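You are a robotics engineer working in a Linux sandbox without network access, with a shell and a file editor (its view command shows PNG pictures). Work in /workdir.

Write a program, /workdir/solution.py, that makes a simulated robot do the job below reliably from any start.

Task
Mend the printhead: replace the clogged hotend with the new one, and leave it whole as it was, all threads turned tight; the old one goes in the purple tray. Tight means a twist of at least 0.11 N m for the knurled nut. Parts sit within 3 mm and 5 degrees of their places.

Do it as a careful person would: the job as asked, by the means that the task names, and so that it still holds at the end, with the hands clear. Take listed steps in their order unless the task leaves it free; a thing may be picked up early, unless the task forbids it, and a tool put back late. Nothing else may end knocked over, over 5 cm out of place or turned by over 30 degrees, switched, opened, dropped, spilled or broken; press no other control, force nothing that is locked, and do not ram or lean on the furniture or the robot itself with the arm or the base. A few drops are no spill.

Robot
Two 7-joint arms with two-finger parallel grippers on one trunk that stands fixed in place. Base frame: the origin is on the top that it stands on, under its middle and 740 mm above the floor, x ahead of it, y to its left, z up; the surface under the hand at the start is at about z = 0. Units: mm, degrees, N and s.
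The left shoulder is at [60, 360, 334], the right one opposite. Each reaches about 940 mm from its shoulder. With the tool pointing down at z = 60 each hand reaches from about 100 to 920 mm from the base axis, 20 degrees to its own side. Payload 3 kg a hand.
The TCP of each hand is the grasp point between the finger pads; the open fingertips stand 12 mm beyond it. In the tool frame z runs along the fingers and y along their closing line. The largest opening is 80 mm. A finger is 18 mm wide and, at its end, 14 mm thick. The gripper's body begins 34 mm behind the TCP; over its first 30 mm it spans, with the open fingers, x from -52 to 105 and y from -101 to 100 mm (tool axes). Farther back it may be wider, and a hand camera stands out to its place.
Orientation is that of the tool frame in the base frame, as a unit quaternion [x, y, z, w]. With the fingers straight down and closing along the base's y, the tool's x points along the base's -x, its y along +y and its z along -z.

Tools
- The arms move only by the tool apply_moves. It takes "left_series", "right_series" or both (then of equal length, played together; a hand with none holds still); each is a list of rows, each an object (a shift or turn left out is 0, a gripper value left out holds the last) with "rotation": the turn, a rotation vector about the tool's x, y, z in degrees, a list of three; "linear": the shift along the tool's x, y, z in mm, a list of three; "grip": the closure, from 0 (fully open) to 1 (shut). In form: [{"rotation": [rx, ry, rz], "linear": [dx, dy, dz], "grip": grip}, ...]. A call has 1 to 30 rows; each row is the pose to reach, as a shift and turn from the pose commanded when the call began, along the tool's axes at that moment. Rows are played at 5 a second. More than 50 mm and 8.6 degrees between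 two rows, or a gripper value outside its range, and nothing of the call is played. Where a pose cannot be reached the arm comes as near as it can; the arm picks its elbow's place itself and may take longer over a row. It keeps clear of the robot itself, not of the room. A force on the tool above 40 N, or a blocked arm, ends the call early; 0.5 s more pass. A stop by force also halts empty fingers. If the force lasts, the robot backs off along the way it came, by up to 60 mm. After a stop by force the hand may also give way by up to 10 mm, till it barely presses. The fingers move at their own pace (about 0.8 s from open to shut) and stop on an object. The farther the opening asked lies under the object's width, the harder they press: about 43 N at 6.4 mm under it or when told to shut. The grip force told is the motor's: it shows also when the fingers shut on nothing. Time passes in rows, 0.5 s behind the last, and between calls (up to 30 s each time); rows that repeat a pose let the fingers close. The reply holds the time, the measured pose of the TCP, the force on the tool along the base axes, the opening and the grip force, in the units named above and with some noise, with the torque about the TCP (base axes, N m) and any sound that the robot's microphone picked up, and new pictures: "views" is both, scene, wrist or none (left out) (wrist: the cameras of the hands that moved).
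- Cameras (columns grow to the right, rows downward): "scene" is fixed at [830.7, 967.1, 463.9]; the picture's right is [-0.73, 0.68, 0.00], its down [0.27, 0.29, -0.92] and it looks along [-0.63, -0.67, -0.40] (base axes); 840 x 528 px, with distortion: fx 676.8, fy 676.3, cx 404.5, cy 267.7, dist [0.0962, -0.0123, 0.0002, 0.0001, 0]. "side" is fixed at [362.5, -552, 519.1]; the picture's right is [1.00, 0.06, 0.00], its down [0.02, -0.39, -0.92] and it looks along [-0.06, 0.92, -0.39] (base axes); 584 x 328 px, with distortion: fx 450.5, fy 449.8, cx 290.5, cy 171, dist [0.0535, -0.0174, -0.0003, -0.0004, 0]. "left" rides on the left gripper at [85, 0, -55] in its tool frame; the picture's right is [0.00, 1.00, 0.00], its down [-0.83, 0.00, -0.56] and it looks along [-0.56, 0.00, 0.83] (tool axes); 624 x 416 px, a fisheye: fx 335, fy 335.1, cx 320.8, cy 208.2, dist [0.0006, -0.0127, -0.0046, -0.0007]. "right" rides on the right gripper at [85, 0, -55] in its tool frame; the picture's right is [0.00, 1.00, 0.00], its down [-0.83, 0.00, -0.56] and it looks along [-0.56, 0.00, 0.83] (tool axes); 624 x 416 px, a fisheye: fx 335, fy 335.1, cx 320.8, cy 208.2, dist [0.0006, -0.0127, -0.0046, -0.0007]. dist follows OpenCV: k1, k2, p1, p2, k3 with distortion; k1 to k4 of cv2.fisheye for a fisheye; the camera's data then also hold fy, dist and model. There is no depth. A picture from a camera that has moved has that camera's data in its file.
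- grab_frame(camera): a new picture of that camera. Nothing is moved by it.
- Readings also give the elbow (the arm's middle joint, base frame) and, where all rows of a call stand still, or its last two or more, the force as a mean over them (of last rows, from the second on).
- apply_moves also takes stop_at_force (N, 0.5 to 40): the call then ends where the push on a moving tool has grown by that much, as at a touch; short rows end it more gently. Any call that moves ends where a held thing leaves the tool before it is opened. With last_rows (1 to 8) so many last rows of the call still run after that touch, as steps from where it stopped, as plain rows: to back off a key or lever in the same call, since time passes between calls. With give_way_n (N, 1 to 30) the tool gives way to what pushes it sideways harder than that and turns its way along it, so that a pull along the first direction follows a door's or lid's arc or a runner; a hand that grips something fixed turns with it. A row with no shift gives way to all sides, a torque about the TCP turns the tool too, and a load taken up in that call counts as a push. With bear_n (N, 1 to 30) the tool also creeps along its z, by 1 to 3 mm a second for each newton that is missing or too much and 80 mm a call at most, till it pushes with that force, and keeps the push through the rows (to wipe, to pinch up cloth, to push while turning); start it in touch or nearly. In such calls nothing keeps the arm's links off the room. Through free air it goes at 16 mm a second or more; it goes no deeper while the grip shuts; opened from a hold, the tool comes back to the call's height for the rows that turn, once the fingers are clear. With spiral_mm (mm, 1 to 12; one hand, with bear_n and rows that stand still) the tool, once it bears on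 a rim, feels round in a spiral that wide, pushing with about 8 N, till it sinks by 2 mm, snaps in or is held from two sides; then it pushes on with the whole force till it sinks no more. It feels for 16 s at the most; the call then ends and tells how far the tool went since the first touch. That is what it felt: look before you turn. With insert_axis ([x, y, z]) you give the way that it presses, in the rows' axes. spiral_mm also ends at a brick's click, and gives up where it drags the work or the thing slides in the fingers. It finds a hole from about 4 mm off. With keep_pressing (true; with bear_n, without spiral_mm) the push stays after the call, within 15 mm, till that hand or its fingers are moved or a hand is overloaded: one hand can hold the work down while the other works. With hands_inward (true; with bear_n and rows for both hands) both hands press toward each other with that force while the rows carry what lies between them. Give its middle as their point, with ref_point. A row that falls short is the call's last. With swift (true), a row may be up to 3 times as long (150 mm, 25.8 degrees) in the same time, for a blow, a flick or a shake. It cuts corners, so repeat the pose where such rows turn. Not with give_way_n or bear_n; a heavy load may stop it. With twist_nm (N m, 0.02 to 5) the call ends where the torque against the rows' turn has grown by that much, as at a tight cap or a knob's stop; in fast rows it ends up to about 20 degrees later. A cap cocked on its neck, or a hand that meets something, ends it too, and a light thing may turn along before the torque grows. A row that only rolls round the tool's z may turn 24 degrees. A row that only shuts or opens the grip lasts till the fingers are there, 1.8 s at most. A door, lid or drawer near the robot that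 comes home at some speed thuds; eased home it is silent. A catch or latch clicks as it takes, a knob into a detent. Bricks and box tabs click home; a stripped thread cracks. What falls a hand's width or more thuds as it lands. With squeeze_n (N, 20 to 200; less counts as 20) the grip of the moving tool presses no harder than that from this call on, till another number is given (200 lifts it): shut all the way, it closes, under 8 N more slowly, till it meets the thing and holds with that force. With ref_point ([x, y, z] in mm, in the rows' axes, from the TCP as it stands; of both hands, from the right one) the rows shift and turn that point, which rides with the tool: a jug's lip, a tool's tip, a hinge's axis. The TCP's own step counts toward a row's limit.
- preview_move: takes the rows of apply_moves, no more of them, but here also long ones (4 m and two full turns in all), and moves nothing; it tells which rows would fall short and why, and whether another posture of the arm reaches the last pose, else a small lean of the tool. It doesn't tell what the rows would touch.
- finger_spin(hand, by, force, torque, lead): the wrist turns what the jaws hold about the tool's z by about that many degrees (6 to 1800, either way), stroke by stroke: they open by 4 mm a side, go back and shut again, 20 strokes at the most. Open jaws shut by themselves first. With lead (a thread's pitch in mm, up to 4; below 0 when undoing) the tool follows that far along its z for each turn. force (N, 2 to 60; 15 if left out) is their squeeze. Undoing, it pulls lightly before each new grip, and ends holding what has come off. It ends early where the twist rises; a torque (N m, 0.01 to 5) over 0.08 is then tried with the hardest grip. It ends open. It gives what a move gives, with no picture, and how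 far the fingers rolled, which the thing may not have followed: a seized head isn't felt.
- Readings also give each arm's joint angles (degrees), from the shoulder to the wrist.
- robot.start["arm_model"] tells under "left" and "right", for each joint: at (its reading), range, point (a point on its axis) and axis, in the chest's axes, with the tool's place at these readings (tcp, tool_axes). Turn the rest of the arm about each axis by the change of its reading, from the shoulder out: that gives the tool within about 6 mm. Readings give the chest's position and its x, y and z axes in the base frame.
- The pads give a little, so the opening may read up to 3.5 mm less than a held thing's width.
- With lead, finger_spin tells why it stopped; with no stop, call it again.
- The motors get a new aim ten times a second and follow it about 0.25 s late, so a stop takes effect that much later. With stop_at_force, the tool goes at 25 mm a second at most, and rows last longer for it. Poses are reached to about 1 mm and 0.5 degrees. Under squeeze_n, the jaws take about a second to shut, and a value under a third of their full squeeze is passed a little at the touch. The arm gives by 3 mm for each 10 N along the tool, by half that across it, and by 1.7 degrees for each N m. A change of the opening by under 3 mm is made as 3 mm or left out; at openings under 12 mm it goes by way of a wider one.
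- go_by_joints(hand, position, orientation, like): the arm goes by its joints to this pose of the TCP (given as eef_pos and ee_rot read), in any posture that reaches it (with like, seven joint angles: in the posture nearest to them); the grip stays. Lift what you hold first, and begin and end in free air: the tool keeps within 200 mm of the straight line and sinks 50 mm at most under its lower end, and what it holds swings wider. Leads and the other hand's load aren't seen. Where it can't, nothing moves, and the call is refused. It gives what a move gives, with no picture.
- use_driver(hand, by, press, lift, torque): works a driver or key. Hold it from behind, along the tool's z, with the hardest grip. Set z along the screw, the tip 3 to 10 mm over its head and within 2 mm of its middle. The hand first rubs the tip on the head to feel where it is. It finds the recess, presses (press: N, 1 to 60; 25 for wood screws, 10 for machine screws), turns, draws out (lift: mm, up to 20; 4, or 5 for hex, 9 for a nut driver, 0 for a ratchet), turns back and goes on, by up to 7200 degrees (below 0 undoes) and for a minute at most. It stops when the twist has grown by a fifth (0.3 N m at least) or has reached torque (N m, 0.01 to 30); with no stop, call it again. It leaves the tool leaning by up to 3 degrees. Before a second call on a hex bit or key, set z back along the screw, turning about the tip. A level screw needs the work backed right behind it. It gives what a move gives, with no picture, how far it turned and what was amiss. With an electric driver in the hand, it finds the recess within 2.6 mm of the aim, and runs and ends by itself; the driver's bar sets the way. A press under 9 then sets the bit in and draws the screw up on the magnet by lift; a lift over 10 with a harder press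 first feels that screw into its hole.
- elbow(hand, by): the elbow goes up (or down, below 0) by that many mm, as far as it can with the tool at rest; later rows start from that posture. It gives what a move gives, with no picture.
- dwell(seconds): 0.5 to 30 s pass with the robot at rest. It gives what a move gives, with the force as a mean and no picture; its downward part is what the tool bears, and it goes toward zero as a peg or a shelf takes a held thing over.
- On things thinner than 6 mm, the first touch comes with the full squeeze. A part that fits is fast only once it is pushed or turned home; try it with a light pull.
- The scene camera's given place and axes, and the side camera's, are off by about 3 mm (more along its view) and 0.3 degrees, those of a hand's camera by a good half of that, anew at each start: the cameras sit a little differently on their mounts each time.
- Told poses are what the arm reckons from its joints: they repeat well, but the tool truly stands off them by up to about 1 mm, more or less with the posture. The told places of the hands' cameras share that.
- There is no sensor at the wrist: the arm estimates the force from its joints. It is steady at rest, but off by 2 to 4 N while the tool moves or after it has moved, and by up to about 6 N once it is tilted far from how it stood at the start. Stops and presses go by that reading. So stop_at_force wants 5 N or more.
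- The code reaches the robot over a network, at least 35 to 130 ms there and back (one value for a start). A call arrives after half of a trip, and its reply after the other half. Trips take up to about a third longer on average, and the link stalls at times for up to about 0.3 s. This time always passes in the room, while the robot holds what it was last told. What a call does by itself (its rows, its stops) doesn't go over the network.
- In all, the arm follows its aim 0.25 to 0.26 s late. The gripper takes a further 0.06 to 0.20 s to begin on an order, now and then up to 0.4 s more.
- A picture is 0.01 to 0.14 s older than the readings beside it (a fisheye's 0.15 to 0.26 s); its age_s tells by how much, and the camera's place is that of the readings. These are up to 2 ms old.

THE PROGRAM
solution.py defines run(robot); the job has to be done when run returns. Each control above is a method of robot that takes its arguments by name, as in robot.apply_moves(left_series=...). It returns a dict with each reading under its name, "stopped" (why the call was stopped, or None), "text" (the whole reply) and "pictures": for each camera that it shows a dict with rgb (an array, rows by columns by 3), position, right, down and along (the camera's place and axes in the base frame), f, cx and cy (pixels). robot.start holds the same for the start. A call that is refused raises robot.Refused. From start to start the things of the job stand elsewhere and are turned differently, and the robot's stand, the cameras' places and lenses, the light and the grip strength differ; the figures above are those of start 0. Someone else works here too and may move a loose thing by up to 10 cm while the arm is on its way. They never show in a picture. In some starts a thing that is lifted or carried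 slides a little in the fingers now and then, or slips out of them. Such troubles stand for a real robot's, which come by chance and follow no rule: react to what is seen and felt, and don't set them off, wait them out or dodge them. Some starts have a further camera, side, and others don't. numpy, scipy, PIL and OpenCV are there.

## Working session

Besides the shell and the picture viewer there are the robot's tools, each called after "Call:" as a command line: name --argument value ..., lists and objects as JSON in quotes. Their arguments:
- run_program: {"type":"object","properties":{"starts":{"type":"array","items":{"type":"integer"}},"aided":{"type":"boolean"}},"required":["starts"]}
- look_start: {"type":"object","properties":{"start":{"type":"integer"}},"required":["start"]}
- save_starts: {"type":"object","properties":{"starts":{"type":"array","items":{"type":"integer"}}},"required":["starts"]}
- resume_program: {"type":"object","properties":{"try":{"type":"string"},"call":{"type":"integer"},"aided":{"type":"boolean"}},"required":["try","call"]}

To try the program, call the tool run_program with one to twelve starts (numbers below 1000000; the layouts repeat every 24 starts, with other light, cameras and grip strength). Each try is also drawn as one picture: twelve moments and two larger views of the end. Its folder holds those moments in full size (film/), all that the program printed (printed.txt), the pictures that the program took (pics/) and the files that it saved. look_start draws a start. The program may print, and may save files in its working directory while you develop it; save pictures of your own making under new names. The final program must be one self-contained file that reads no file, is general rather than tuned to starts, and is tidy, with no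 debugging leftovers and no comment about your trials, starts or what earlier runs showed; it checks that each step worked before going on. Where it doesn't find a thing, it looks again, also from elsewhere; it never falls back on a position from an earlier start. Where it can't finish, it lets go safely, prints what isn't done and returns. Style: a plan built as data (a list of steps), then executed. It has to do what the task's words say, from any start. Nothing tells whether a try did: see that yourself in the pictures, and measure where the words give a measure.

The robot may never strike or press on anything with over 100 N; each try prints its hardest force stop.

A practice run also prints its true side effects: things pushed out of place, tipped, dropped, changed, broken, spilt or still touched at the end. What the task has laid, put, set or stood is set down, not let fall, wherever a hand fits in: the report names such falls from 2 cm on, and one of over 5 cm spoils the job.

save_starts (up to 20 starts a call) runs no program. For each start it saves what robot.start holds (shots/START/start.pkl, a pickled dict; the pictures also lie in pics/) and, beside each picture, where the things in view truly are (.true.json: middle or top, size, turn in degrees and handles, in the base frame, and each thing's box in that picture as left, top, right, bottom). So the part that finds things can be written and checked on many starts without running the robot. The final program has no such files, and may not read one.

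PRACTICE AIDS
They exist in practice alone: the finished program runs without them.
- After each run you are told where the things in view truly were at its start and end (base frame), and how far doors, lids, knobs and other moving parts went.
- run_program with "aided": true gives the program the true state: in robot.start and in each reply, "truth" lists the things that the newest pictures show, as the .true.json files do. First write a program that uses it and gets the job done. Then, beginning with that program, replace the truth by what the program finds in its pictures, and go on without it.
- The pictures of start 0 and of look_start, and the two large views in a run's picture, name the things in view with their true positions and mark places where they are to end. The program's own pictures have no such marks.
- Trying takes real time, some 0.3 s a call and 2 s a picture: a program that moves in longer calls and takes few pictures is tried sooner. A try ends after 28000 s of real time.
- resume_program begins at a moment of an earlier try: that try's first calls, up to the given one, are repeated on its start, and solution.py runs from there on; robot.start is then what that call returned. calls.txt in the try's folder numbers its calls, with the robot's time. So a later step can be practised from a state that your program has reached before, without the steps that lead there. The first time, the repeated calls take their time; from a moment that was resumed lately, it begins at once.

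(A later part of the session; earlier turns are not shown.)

```bash
cd /workdir; cat src/j_job.py
```

```text
# ------------------------------------------------------------------------------------- the job

# A way to take a thing: the tool's pose on it, after the thing has been turned by `skew` about its z.
Hold = namedtuple('Hold', 'cost arm grasp skew width')

# Bearing, distance and pitch of the views that cover the table.
SURVEY = {'left': ((45, 470, 35), (0, 560, 25), (-50, 450, 40)),
          'right': ((25, 520, 25), (-15, 620, 25), (-55, 450, 40))}
AHEAD = np.array([400., 0., 0.])  # the middle of what the hands can reach
PALM_ON_STUD = 71  # a TCP height on the head that the palm lets it reach everywhere
LEANS = (0, -10, 10, -20, 20, -35, 35, 50)
RELAY = 3.5  # what it costs to set a thing down on the way and take it anew
SLIDE = 8  # what it costs to slide the head there and back


def opening_for(thing, hold):
    return min(hold.width + 14 + abs(hold.skew) * (thing.period > 0 and abs(hold.skew) < 90) / 2, 80)


class Mover:
    """Takes the hands to the things, and the things to their places on the table."""

    def __init__(self, robot):
        self.robot, self.things = robot, make_things()
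        self.head, self.tray = self.things['carriage'], self.things['tray']
        self.arms = [Arm(robot, 'left'), Arm(robot, 'right')]
        self.planner, self.eyes = Planner(list(self.things.values()), self.arms), Eyes(self.things)
        self.shifts = itertools.cycle((0, 20, -12))

    def travel(self, arm, goal):
        """Take an arm to a posture; the other one makes room first."""
        for other in self.arms:
            if other is not arm and goal is not arm.rest and np.abs(other.joints - other.rest).max() > 40:
                self.travel(other, other.rest)
        arm.rise()
        arm.refused.clear()
        for _ in range(4):
            way = self.planner.route(arm, goal)
            if way is None:
                break
            if all(arm.swing(joints) for joints in way):
                return
            if np.abs(arm.joints - goal).max() < 20:
                break
        arm.awkward.append(goal)
        raise Trouble(f'the {arm.hand} arm finds no way')

    def touched(self, thing, tool):
        """What the hand may come close to when it takes or leaves a thing at this pose."""
        return [thing] + [other for other in (self.head, self.tray)
                          if other.distance(tool[:3, 3] * [1, 1, 0] + 14 * UP) < -7]

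    def reach(self, arm, thing, tool, opening=None):
        touching = self.touched(thing, tool)
        opening = opening or (arm.opening if arm.load else thing.width) + 12
        return self.planner.reach(arm, tool, opening, touching, OVER_STUDS if self.head in touching else 70)

    def approach(self, arm, thing, tool, opening=None):
        """Bring a hand over the pose at which it is to take or leave a thing."""
        if arm.load:
            arm.rise()
        above = raised(tool, arm.aim[2, 3] - tool[2, 3])
        reach = self.reach(arm, thing, tool, opening)
        if reach.joints is None:
            raise Trouble(f'the {arm.hand} hand does not get at the {thing.name}')
        if np.abs(motion(arm.aim, above)).max() > 12 or np.abs(arm.joints - reach.joints).max() > 45:
            self.travel(arm, reach.joints)
        way = line(arm.aim, tool, 40)
        if arm.reachable(way) < len(way):
            arm.awkward.append(reach.joints)
            self.planner.blocked.append(tool)
            raise Trouble(f'the {arm.hand} hand does not get down to the {thing.name}')

    def survey(self):
        """Pictures of the whole table from high up, each time from somewhat other places."""
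        shift, views = next(self.shifts), []
        for arm in self.arms:
            for bearing, distance, pitch in SURVEY[arm.hand]:
                self.travel(arm, outlook(arm.hand, bearing + shift, distance, 430, pitch))
                views.append(arm.look())
        return views

    def find(self, thing):
        """Look for a thing round the place where it was, from several sides, and then all over the table."""
        middle, views = thing.place[:3, 3], []
        options = [(cost + arm.doubt, arm, joints) for arm in self.arms if not arm.load
                   for cost, joints in self.planner.viewpoints(arm, middle)]
        for _, arm, joints in sorted(options, key=lambda option: option[0])[:3]:
            self.travel(arm, joints)
            views.append(arm.look(80))
        if views and self.eyes.spot(views, thing, middle, 260, PLAIN):
            return
        if not self.eyes.spot(views + self.survey(), thing, AHEAD, 800):
            self.eyes.false_leads.clear()
            raise Trouble(f'the {thing.name} is nowhere to be seen')

    def holds(self, thing, leans=LEANS, tilts=(0, -14, 14)):
        """The ways in which a thing may be taken from the table; long things turn into line between the fingers."""
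        turns, skews = (0, 180), (0, -20, 20, -40, 40) if 'hotend' in thing.name else (0,)
        if not thing.period:
            turns, skews = (0,), range(0, 360, 30)
        holds = []
        for number, (turn, y, width) in enumerate(thing.grips):
            for about, lean, tilt in itertools.product(turns, leans, tilts):
                grasp = thing.grasp(turn + about, y, lean, tilt)
                cost = number / 2 + about / 200 + (abs(lean) + abs(tilt)) / 10
                holds += [Hold(cost + abs(skew) * (thing.period > 0) / 10, arm, grasp, skew, width)
                          for arm in self.arms for skew in skews]
        return holds

    def square_holds(self, thing, arms):
        """The ways in which these arms may hold a thing for the work on the head."""
        turns, skews = ((0, 180), (0,)) if thing.period else ((0,), range(0, 360, 30))
        return [Hold(turn / 200, arm, thing.square_grasp(turn), skew, thing.width)
                for arm, turn, skew in itertools.product(arms, turns, skews)]

    def hold_cost(self, thing, place, hold):
        tool, opening = place @ pose(rz=hold.skew) @ hold.grasp, opening_for(thing, hold)
        cost, hand = self.reach(hold.arm, thing, tool, opening).cost, hand_balls(opening)
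        for bed in self.touched(thing, tool)[1:]:
            if bed not in (thing, thing.holder):
                gaps = bed.shape.distance(carry(inv(bed.place) @ tool, hand[:, :3])) - hand[:, 3]
                cost += np.maximum(2 - gaps, 0).sum() / 3
        return cost

    def best_hold(self, thing, place, holds):
        return cheapest(holds, lambda *way: self.hold_cost(thing, place, Hold(0, *way)))

    def hover(self, thing, hold):
        """Bring the open hand close over a thing, and take a picture."""
        tool = thing.place @ pose(rz=hold.skew) @ hold.grasp
        self.approach(hold.arm, thing, tool, opening_for(thing, hold))
        lowest = OVER_STUDS if self.head in self.touched(thing, tool) else 52
        hold.arm.move(raised(tool, max(lowest - tool[2, 3], 38)), opening=opening_for(thing, hold))
        return hold.arm.look()

    def visit(self, thing, holds, limit=np.inf):
        """See exactly where a thing lies, from a hand that can take it; returns the hold, if any is in reach."""
        for _ in range(4):
            expected = thing.place
            cost, hold = self.best_hold(thing, expected, holds)
            if cost >= limit:
                return None
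            self.eyes.locate(self.hover(thing, hold), thing, hold.arm.doubt)
            shift = np.abs(motion(expected, thing.place)).max()
            if shift < 4 or shift < 12 and self.hold_cost(thing, thing.place, hold) < cost + 1:
                return hold
        raise Trouble(f'the {thing.name} does not keep still')

    def straddle(self, arm, thing, tool, lowest=0.):
        """Go down with the open fingers on both sides of a thing, at least to `lowest` if not to the pose."""
        arm.move(raised(tool, arm.aim[2, 3] - tool[2, 3]))
        if arm.feel(tool, 9) and arm.aim[2, 3] > max(tool[2, 3] + 3, lowest):
            self.planner.blocked.append(tool)
            raise Trouble(f'the fingers do not get round the {thing.name}')

    def close_on(self, arm, thing, place, width):
        """Grip a thing, which thereby comes to lie at `place`."""
        arm.grip(width - (4 if thing.period else 3))
        if arm.squeeze < 6 or abs(arm.opening - width + 1) > 3:
            arm.grip(width + 10)
            self.planner.blocked.append(arm.aim)
            raise Trouble(f'the fingers have not got the {thing.name}')
        thing.put(place, arm)
        arm.load = thing

    def let_go(self, thing, holder=None):
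        arm, thing.holder.load = thing.holder, None
        thing.put(thing.place if holder else level(thing.place, self.eyes.floor(thing)), holder)
        arm.grip(arm.opening + 10)

    def pick(self, thing, holds, limit=np.inf):
        """Take a thing from the table with one of these holds; returns it, if any was in reach."""
        hold = self.visit(thing, holds, limit)
        if hold:
            place = thing.place @ pose(rz=hold.skew)
            self.straddle(hold.arm, thing, place @ hold.grasp)
            self.close_on(hold.arm, thing, place, hold.width)
        return hold

    def take(self, thing, holds):
        """Get a thing into a hand with one of these holds, moving it to a better place first if that pays."""
        if thing.holder not in self.arms:
            others = self.holds(thing)
            relayed = RELAY + min(hold.cost for hold in holds) + self.best_hold(thing, thing.place, others)[0]
            hold = self.pick(thing, holds, relayed)
            if hold:
                return hold
            if not self.pick(thing, others):
                raise Trouble(f'no hand gets at the {thing.name}')
        self.set_down(thing, holds)
        hold = self.pick(thing, holds)
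        if not hold:
            raise Trouble(f'no hand can take the {thing.name} the right way')
        return hold

    def lower(self, thing, place):
        """Lower the held thing until it rests at a place."""
        arm, tool = thing.holder, place @ inv(thing.offset)
        arm.move(raised(tool, arm.aim[2, 3] - tool[2, 3]))
        arm.move(raised(tool, min(32, arm.aim[2, 3] - tool[2, 3])))
        if arm.feel(raised(tool, -.5), 8) and arm.aim[2, 3] > tool[2, 3] + 12:
            raise Trouble(f'something is under the {thing.name}')

    def set_down(self, thing, holds=()):
        """Put the held thing on a bare spot of the table, where one of these `holds` can take it again."""
        arm, grasp = thing.holder, inv(thing.offset)

        def price(place):
            cost = self.reach(arm, thing, place @ grasp).cost
            return cost + self.best_hold(thing, place, holds)[0] - least if holds and cost < np.inf else cost

        least = min([hold.cost for hold in holds], default=0)
        takers = [hold.arm for hold in holds if hold.cost == least][:1]
        options = [(cost + abs(wrap(turn)) / 300, level(spot @ pose(rz=yaw_of(thing.place) + turn), self.eyes.table))
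                   for cost, spot in self.planner.spots(thing, self.head.place[:3, 3], {arm, *takers})
                   for turn in range(0, 360, 45)]
        option = cheapest(options, price)[1]
        if option is None:
            raise Trouble(f'there is no room for the {thing.name} on the table')
        self.approach(arm, thing, option[1] @ grasp)
        self.lower(thing, option[1])
        self.let_go(thing)
        arm.move(raised(arm.aim, 38))
        if not thing.fallen:
            self.eyes.locate(arm.look(), thing, arm.doubt)

    def bring(self, thing, places, holds):
        """Carry a thing over one of these places, setting it down on the way if its hold has to change."""
        def best_place(arm, grasp):
            return cheapest([(0, place) for place in places], lambda place: self.reach(arm, thing, place @ grasp).cost)

        grasps = {(hold.arm, hold.grasp.tobytes()): hold.grasp for hold in holds}
        costs = {key: best_place(key[0], grasp)[0] for key, grasp in grasps.items()}
        holds = [hold._replace(cost=hold.cost + costs[hold.arm, hold.grasp.tobytes()]) for hold in holds]
        relayed = RELAY + min(hold.cost for hold in holds)
        if thing.holder not in self.arms or best_place(thing.holder, inv(thing.offset))[0] >= relayed:
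            self.take(thing, holds)
        option = best_place(thing.holder, inv(thing.offset))[1]
        if option is None:
            self.set_down(thing)
            raise Trouble(f'the {thing.name} cannot be brought to its place')
        self.approach(thing.holder, thing, option[1] @ inv(thing.offset))
        return option[1]

    # ---- things that have fallen

    def inspect(self, thing):
        """Look closely at a fallen thing, from up to three sides; tells whether it lies flat or in its seat."""
        views, turns = [], []
        for _ in range(3):
            holds = [Hold(abs(lean) / 10 + arm.doubt + sum(max(100 - abs(wrap(turn - other)), 0) / 10 for other in turns),
                          arm, raised(thing.grasp(0, 0, lean), 20), turn, 50)
                     for arm in self.arms for turn in range(0, 360, 30) for lean in LEANS]
            hold = cheapest(holds, lambda arm, grasp, turn, _: self.reach(
                arm, thing, thing.place @ pose(rz=turn) @ grasp, 80).cost)[1]
            if hold is None:
                raise self.eyes.miss(thing, f'no hand gets at the {thing.name}')
            views.append(self.hover(thing, hold))
            turns.append(hold.skew)
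            if self.eyes.identify(views[-1], thing, hold.arm.doubt):
                return True
        self.eyes.estimate(views, thing)
        return False

    def rescue(self, thing):
        """Lift a thing off whatever it is propped up on."""
        hold = self.best_hold(thing, thing.place, [hold for hold in self.holds(thing) if not hold.skew])[1]
        if hold is None:
            raise self.eyes.miss(thing, f'no hand gets at the {thing.name}')
        arm, tool, opening = hold.arm, thing.place @ hold.grasp, min(hold.width + 20, 80)
        self.approach(arm, thing, tool, opening)
        arm.grip(opening)
        self.straddle(arm, thing, tool, tool[2, 3] + 14)
        self.close_on(arm, thing, thing.place, hold.width)
        if arm.feel(raised(arm.aim, 30), 16, 0):
            self.let_go(thing)
            raise self.eyes.miss(thing, f'the {thing.name} is caught')

    def feel_block(self, hotend):
        """Tell by the width of its heater block whether a hotend lies upright, which hardly shows in a picture."""
        arm = self.take(hotend, [hold for hold in self.holds(hotend) if hold.width == BLOCK_GRIP[2]]).arm
        hotend.lay(hotend.sides[arm.opening > BLOCK_GRIP[2] + .5])
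        self.let_go(hotend)

    def examine(self, thing):
        """Find a thing that is lost; if it may have fallen, get it to lie flat, and see on which side."""
        for _ in range(4):
            if thing.lost:
                self.find(thing)
            if thing.holder is self.head or not thing.fallen:
                return
            if thing.holder:
                self.set_down(thing)
            if not self.inspect(thing):
                self.rescue(thing)
            elif not thing.holder:
                if thing.name == 'new hotend':
                    self.feel_block(thing)
                thing.fallen = False
        raise Trouble(f'the {thing.name} does not lie flat')

    def tip_back(self, thing):
        """Give a thing a quarter turn: take it with the hand leaning one way, and leave it leaning the other."""
        def grasps():
            more = 10 * (thing.height > 40)
            return [[thing.grasp(turn + about, y, lean) for lean in (55 + more, -25 - more)[::way]]
                    for about, way in ((0, 1), (180, -1))]

        turn, y, width = thing.grips[-1]
        hold = self.take(thing, [Hold(0, arm, grasp, skew, width) for grasp, _ in grasps()
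                                 for arm in self.arms for skew in range(0, 360, thing.period or 30)])
        way = [np.allclose(grasp, hold.grasp) for grasp, _ in grasps()].index(True)
        thing.lay(thing.sides[thing.sides.index(thing.side) - 1])
        thing.offset, thing.fallen = inv(grasps()[way][1]), True
        self.set_down(thing)

    def stand_up(self, thing):
        """See to it that a thing is in a hand or on the table, the right way up."""
        for _ in range(4):
            self.examine(thing)
            if thing.holder is self.head:
                raise Trouble(f'the {thing.name} has fallen onto the head')
            if thing.side is thing.upright:
                return
            self.tip_back(thing)
        raise Trouble(f'the {thing.name} does not stand up')
```

```bash
cd /workdir; cat src/k_steps.py
```

```text
class Job(Mover):
    """The steps of the repair. Each can be begun again, from whatever state a trouble has left."""

    def __init__(self, robot):
        super().__init__(robot)
        self.team, self.worker, self.home, self.attempt = [], None, None, 0

    # ---- getting ready

    def look_round(self, _):
        """Find the head, the tray and the new hotend, and what else stands on the table."""
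        views = self.survey()
        loose = [self.head, self.tray, self.things['new hotend']]
        for part in self.things.values():
            if part not in loose:
                part.holder, part.offset = self.head, part.seat
        for thing in loose:
            if not self.eyes.spot(views, thing, AHEAD, 800):
                raise Trouble(f'the {thing.name} is nowhere to be seen')
        for part in self.things.values():
            part.lost = False
        solids = [solid.placed(thing.place) for thing in loose for solid in thing.bulk.solids]
        for view in views:
            self.planner.room.add(view, solids)
        self.planner.room.settle(solids)

    def work_costs(self, arm):
        """How awkward each part on the head is for an arm; a nut wants room for the hand all round."""
        parts = [part for part in self.things.values() if part.holder is self.head]
        costs = [[hold.cost + self.hold_cost(part, part.place, hold) for hold in self.square_holds(part, [arm])]
                 for part in parts]
        return [min(some) if part.period else (min(some) + np.minimum(some, 8).mean()) / 2
                for part, some in zip(parts, costs)]

    def sliding_holds(self, goal):
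        """The holds on the head's motor, each with what it costs to get to a pose with it."""
        holds = [Hold(-lean / 10, arm, self.head.square_grasp(0) @ pose(ry=lean), 0, self.head.width)
                 for arm in self.arms for lean in (0, -15, -30)]
        return [hold._replace(cost=hold.cost + self.hold_cost(self.head, goal, hold)) for hold in holds]

    def slide_head(self, goal):
        """Take the head by its motor and slide it over the table."""
        head = self.head
        hold = self.visit(head, self.sliding_holds(goal))
        if hold is None:
            raise Trouble('no hand can slide the head')
        arm, place = hold.arm, head.place
        self.home = place if self.home is None else self.home
        self.straddle(arm, head, place @ hold.grasp)
        self.close_on(arm, head, place, hold.width)
        try:
            way = line(arm.aim, level(goal, place[2, 3]) @ inv(place) @ arm.aim, 6)
            arm.play([(tool, None) for tool in way[:arm.reachable(way[:30])]])
        finally:
            if head.holder:
                self.let_go(head)
        arm.rise()
        self.eyes.locate(arm.look(), head, arm.doubt)
        if norm((head.place - goal)[:2, 3]) > 25:
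            raise Trouble('the head has not slid far enough')

    def make_room(self, head):
        """Slide the head a little way, if the hands get at it much better there."""
        def price(goal):
            head.put(goal)
            cost = min(sum(self.work_costs(arm)) for arm in self.arms)
            head.put(start)
            return cost + (0 if goal is start else self.best_hold(head, start, self.sliding_holds(goal))[0] / 4)

        if head.lost:
            self.find(head)
        start = head.place
        goals = [(SLIDE + far / 40, pose(*far * way) @ start)
                 for far in (40, 80, 120) for way in circle(np.arange(0, 360, 30))]
        option = cheapest([(0, start)] + [goal for goal in goals if self.planner.can_slide(head, goal[1])], price)[1]
        if option and option[1] is not start:
            self.slide_head(option[1])

    def put_back(self, head):
        if head.lost:
            self.find(head)
        if self.home is not None and norm((head.place - self.home)[:2, 3]) > 25:
            self.slide_head(self.home)

    def measure_head(self, head):
        """Choose the hands for the work on the head, and measure the head with their cameras."""
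        if head.lost:
            self.find(head)
        costs = np.array([self.work_costs(arm) for arm in self.arms])
        team = min([0, 1], [0], [1], key=lambda team: costs[team].min(0).sum() + 15 * len(team))
        self.team = [self.arms[k] for k in team]
        for arm in self.team:
            self.calibrate(arm)

    def calibrate(self, arm):
        """Look at the head with the hand rolled in different ways."""
        head = self.head
        views, places, turns = [], [], []
        for _ in range(4):
            tools = {turn: head.place @ pose(z=OVER_STUDS, rz=turn - 90) @ pose(ry=180) for turn in range(0, 360, 30)}
            options = [(abs(wrap(turn)) / 180 + sum(max(110 - abs(wrap(turn - other)), 0) / 8 for other in turns), turn)
                       for turn in tools if turn not in turns]
            option = cheapest(options, lambda turn: self.reach(arm, head, tools[turn]).cost)[1]
            if option:
                self.travel(arm, self.reach(arm, head, tools[option[1]]).joints)
                views.append(arm.look(60))
                places.append(self.eyes.locate(views[-1], head, 3))
                turns.append(option[1])
        if len(views) < 2:
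            raise Trouble('no hand gets at the head')
        self.eyes.calibrate(arm, views, places)

    # ---- work on the head

    def over(self, thing, skew=0.):
        """Bring the open hand over a part on the head and look; returns the tool's pose on the part."""
        if self.head.lost:
            self.find(self.head)
        hold = self.best_hold(thing, thing.place, self.square_holds(thing, self.team))[1]
        if hold is None:
            raise Trouble(f'no hand gets at the {thing.name}')
        self.worker, grasp = hold.arm, pose(rz=hold.skew + skew) @ hold.grasp
        self.approach(self.worker, thing, thing.place @ grasp)
        tool = thing.place @ grasp
        self.worker.move(raised(tool, self.eyes.table + OVER_STUDS - tool[2, 3]))
        self.eyes.follow_head(self.worker.look(thing.width + (8 if thing.width < 30 else 12)))
        return level(thing.place, thing.place[2, 3]) @ grasp

    def unseat(self, thing):
        """Take a part straight up from the head, if it is there."""
        self.examine(thing)
        if thing.holder is not self.head:
            return
        skew = (3.5, 5, 2)[self.attempt % 3] if 'hotend' in thing.name else 0
        tool, arm = self.over(thing, skew), self.worker
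        self.straddle(arm, thing, tool, self.eyes.table + PALM_ON_STUD)
        self.close_on(arm, thing, thing.place @ pose(rz=skew), thing.width)
        if arm.feel(raised(arm.aim, min(self.eyes.table + STUD_TOP + 3 - thing.place[2, 3], 60)), 16, 0):
            self.let_go(thing, self.head)
            raise Trouble(f'the {thing.name} is stuck on the head')
        arm.rise()

    def aligned(self, thing, z, nudge=(0, 0)):
        """The upright pose of the tool that holds a part over its seat, with its underside at height `z`."""
        arm = thing.holder
        seat = self.head.place @ pose(*thing.seat[:2, 3] + nudge, z)
        tool = level(arm.aim, 0) @ pose(ry=180)
        if thing.period:
            tool = pose(rz=yaw_of(seat) - yaw_of(tool @ thing.offset)) @ tool
        return pose(*(seat - tool @ thing.offset)[:3, 3]) @ tool

    def check_load(self, view, thing):
        """Set a part down, to take it anew, if it has shifted in the fingers."""
        if not self.eyes.follow_load(view, thing):
            thing.fallen = True
            self.set_down(thing)
            raise Trouble(f'the {thing.name} sat askew in the fingers')

    def thread_on(self, thing, depth):
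        """Bring a part to the head and lower it over the studs, until its underside is at `depth`."""
        if self.head.lost:
            self.find(self.head)
        self.stand_up(thing)
        seats = [self.head.place @ thing.seat @ pose(rz=turn) for turn in ((0,) if thing.period else range(0, 360, 30))]
        self.bring(thing, seats, self.square_holds(thing, self.team))
        arm = self.worker = thing.holder
        entry = max(STUD_TOP - 12, depth)
        for nudge in ((0, 0), (0, 0), (0, 1), (0, -1), (1, 0), (-1, 0)):
            arm.move(self.aligned(thing, STUD_TOP + 10), 10)
            view = arm.look()
            self.check_load(view, thing)
            self.eyes.follow_head(view)
            arm.move(self.aligned(thing, STUD_TOP + 3, nudge), 4)
            arm.feel(self.aligned(thing, entry, nudge), 12)
            if thing.place[2, 3] - self.eyes.table < entry + 2.5:
                break
        else:
            raise Trouble(f'the {thing.name} does not go over the studs')
        if entry > depth:
            goal = self.aligned(thing, depth, nudge)
            arm.feel(goal, 12)
            if arm.aim[2, 3] > max(goal[2, 3] + 2.5, self.eyes.table + PALM_ON_STUD):
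                raise Trouble(f'the {thing.name} does not go down')

    def seated(self, thing):
        """Look whether a part sits in its place on the head."""
        arm = self.worker
        arm.move(raised(arm.aim, self.eyes.table + OVER_STUDS - 7 - arm.aim[2, 3]))
        for shift in (0, 20):
            arm.move(arm.aim @ pose(shift))
            view = arm.look(max(thing.width + 9, 40))
            self.eyes.follow_head(view)
            if self.eyes.follow_part(view, thing):
                miss = motion(thing.seat, thing.offset)
                return norm(miss[:3]) < 2.8 and norm(miss[3:5]) < 4
        return False

    # ---- nuts

    def roll_range(self):
        """How far the hand can roll from where it is, both ways; rolling up tightens."""
        arm, ends = self.worker, []
        for way in (-1, 1):
            rolls, sense = way * np.arange(12, 265, 12), way * MIRROR[arm.hand][1]
            joints = arm.joints + np.outer(sense * np.abs(rolls), np.eye(7)[6])
            free = (sense * (joints[:, 6] + 45) < 132) & (self.planner.sweep(arm, joints, [self.head]) > 8)
            tools = [arm.aim @ pose(rz=roll) for roll in rolls[:np.cumprod(free).sum()]]
            ends.append(12 * way * arm.reachable(tools) if tools else 0)
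        if ends[1] - ends[0] < 48:
            arm.awkward.append(arm.joints)
            raise Trouble('the hand has no room to turn')
        return ends

    def strokes(self, nut, way):
        """Turn a nut, stroke by stroke; after each, with the nut still gripped, yields its height over its seat."""
        arm, (start, end) = self.worker, self.roll_range()[::way]
        axis, roll = arm.aim, 0
        while True:
            back, forth = (np.linspace(a, b, int(np.ceil(abs(b - a) / 24)) + 1) for a, b in ((roll, start), (start, end)))
            height = (nut.offset - nut.seat)[2, 3]
            grip = nut.width - (5 if height < .3 else 3)
            arm.play([(axis @ pose(rz=angle), nut.width + 7) for angle in back]
                     + [(axis @ pose(z=(angle - start) * PITCH / 360, rz=angle), grip) for angle in forth])
            if arm.squeeze < 4:
                nut.lose()
                raise Trouble(f'the {nut.name} is not on its stud')
            rise = (start - end) * PITCH / 360
            axis, roll, nut.offset = raised(axis, rise), end, raised(nut.offset, rise)
            yield height + rise

    def comes_off(self, nut):
        """Pull lightly at the gripped nut; if it comes off, the hand keeps it."""
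        arm, before = self.worker, self.worker.aim
        place = level(before, nut.place[2, 3]) @ pose(rz=90)
        if arm.feel(raised(before, 10), 7, 10):
            arm.move(before)
            return False
        nut.put(arm.place @ inv(before) @ place, arm)
        arm.load = nut
        return True

    # ---- the steps

    def undo(self, nut):
        self.examine(nut)
        if nut.holder is self.head:
            tool = self.over(nut)
            self.straddle(self.worker, nut, tool)
            for height in self.strokes(nut, -1):
                if height > THREAD and self.comes_off(nut):
                    break
                if height > THREAD + 2:
                    nut.offset = raised(nut.offset, -2)
                    raise Trouble(f'the {nut.name} does not come off')
        if nut.holder:
            self.set_down(nut)

    def take_off(self, thing):
        self.unseat(thing)
        if thing.holder:
            self.set_down(thing)

    def discard(self, thing):
        self.unseat(thing)
        if self.tray.lost:
            self.find(self.tray)
        expected = self.tray.place
        places = [expected @ pose(z=TRAY_FLOOR, rz=turn) for turn in range(0, 360, 30)]
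        place = self.bring(thing, places, self.holds(thing, (0,), (0,)))
        arm = thing.holder
        self.eyes.locate(arm.look(), self.tray, arm.doubt)
        shift = (self.tray.place - expected)[:3, 3]
        if norm(shift) > 20:
            raise Trouble('the tray has moved')
        self.lower(thing, pose(*shift[:2]) @ place)
        self.let_go(thing, self.tray)
        arm.move(raised(arm.aim, 38))
        if self.eyes.match(arm.look(), thing, thing.place, (8, 8, 0, 0, 0, 12), (2, 2, 3, 0, 0, 2))[0] < .7 * RECOGNISED:
            thing.lose()
            raise Trouble(f'the {thing.name} is not in the tray')

    def put_on(self, thing):
        self.unseat(thing)
        self.thread_on(thing, thing.seat[2, 3])
        self.let_go(thing, self.head)
        thing.offset = thing.seat
        if not self.seated(thing):
            raise Trouble(f'the {thing.name} does not sit in its place')

    def fasten(self, nut):
        self.examine(nut)
        if nut.holder is self.head:
            tool = self.over(nut)
            self.straddle(self.worker, nut, tool)
        else:
            self.thread_on(nut, nut.seat[2, 3] + THREAD)
            self.check_load(self.worker.look(), nut)
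            self.let_go(nut, self.head)
            nut.offset = raised(nut.seat, THREAD)
            tool = level(self.worker.aim, 0) @ pose(ry=180)
            self.worker.move(pose(*(nut.place - tool)[:3, 3] + nut.grip_height * UP) @ tool)
        arm, caught = self.worker, False
        for height in self.strokes(nut, 1):
            if not caught and height < THREAD - 1:
                if self.comes_off(nut):
                    raise Trouble(f'the {nut.name} has not caught the thread')
                caught = True
            if height < -.9:
                break
        nut.offset = nut.seat
        arm.grip(nut.width + 7)
        tight = any(arm.tighten(TIGHT) for _ in range(3))
        if not (self.seated(nut) and tight):
            nut.offset = raised(nut.seat, max((nut.offset - nut.seat)[2, 3], 0))
            raise Trouble(f'the {nut.name} is not tight')

    def withdraw(self, _):
        for arm in self.arms:
            if np.abs(arm.joints - arm.rest).max() > 40:
                self.travel(arm, arm.rest)

    # ---- troubles

    def back_off(self):
        """After a trouble: open an empty hand a little, and go up."""
        for arm in self.arms:
            if not arm.load and arm.squeeze > 4:
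                arm.grip(min(arm.opening + 9, 80))
            arm.rise()

    def empty_hands(self, _):
        self.back_off()
        for arm in self.arms:
            if arm.load:
                self.set_down(arm.load)

    def give_up(self):
        """Leave everything at rest, with the hands clear."""
        perform(self, Job.empty_hands, 'carriage', 'set down what the hands hold')
        perform(self, Job.withdraw, 'carriage', 'take the hands away')


TIGHT = .14  # N m, with a margin over the 0.11 that is asked for
ATTEMPTS = 8

PLAN = [
    (Job.look_round, 'carriage', 'find the things'),
    (Job.make_room, 'carriage', 'get the head into easy reach'),
    (Job.measure_head, 'carriage', 'measure the head'),
    (Job.undo, 'front nut', 'undo the front nut'),
    (Job.undo, 'rear nut', 'undo the rear nut'),
    (Job.take_off, 'grille', 'take off the grille'),
    (Job.take_off, 'fan', 'take off the fan'),
    (Job.take_off, 'shroud', 'take off the shroud'),
    (Job.take_off, 'duct', 'take off the cooling duct'),
    (Job.take_off, 'clamp', 'take off the neck clamp'),
    (Job.discard, 'old hotend', 'put the clogged hotend in the purple tray'),
    (Job.put_on, 'new hotend', 'put in the new hotend'),
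    (Job.put_on, 'clamp', 'put on the neck clamp'),
    (Job.put_on, 'duct', 'put on the cooling duct'),
    (Job.put_on, 'shroud', 'put on the shroud'),
    (Job.put_on, 'fan', 'put on the fan'),
    (Job.put_on, 'grille', 'put on the grille'),
    (Job.fasten, 'rear nut', 'turn the rear nut tight'),
    (Job.fasten, 'front nut', 'turn the front nut tight'),
    (Job.put_back, 'carriage', 'leave the head where it stood'),
    (Job.withdraw, 'carriage', 'take the hands away'),
]


def perform(job, step, name, words):
    """Do one step of the plan, beginning it again after a trouble; tells whether it is done."""
    for job.attempt in range(ATTEMPTS):
        try:
            if job.attempt:
                job.back_off()
            step(job, job.things[name])
            return True
        except Exception as trouble:
            print(f'Trying to {words}: {trouble}')
    return False


def run(robot):
    job = Job(robot)
    for number, step in enumerate(PLAN):
        if not perform(job, *step):
            job.give_up()
            print('Not done:', '; '.join(words for _, _, words in PLAN[number:]))
            return
    print('The printhead is mended.')
```

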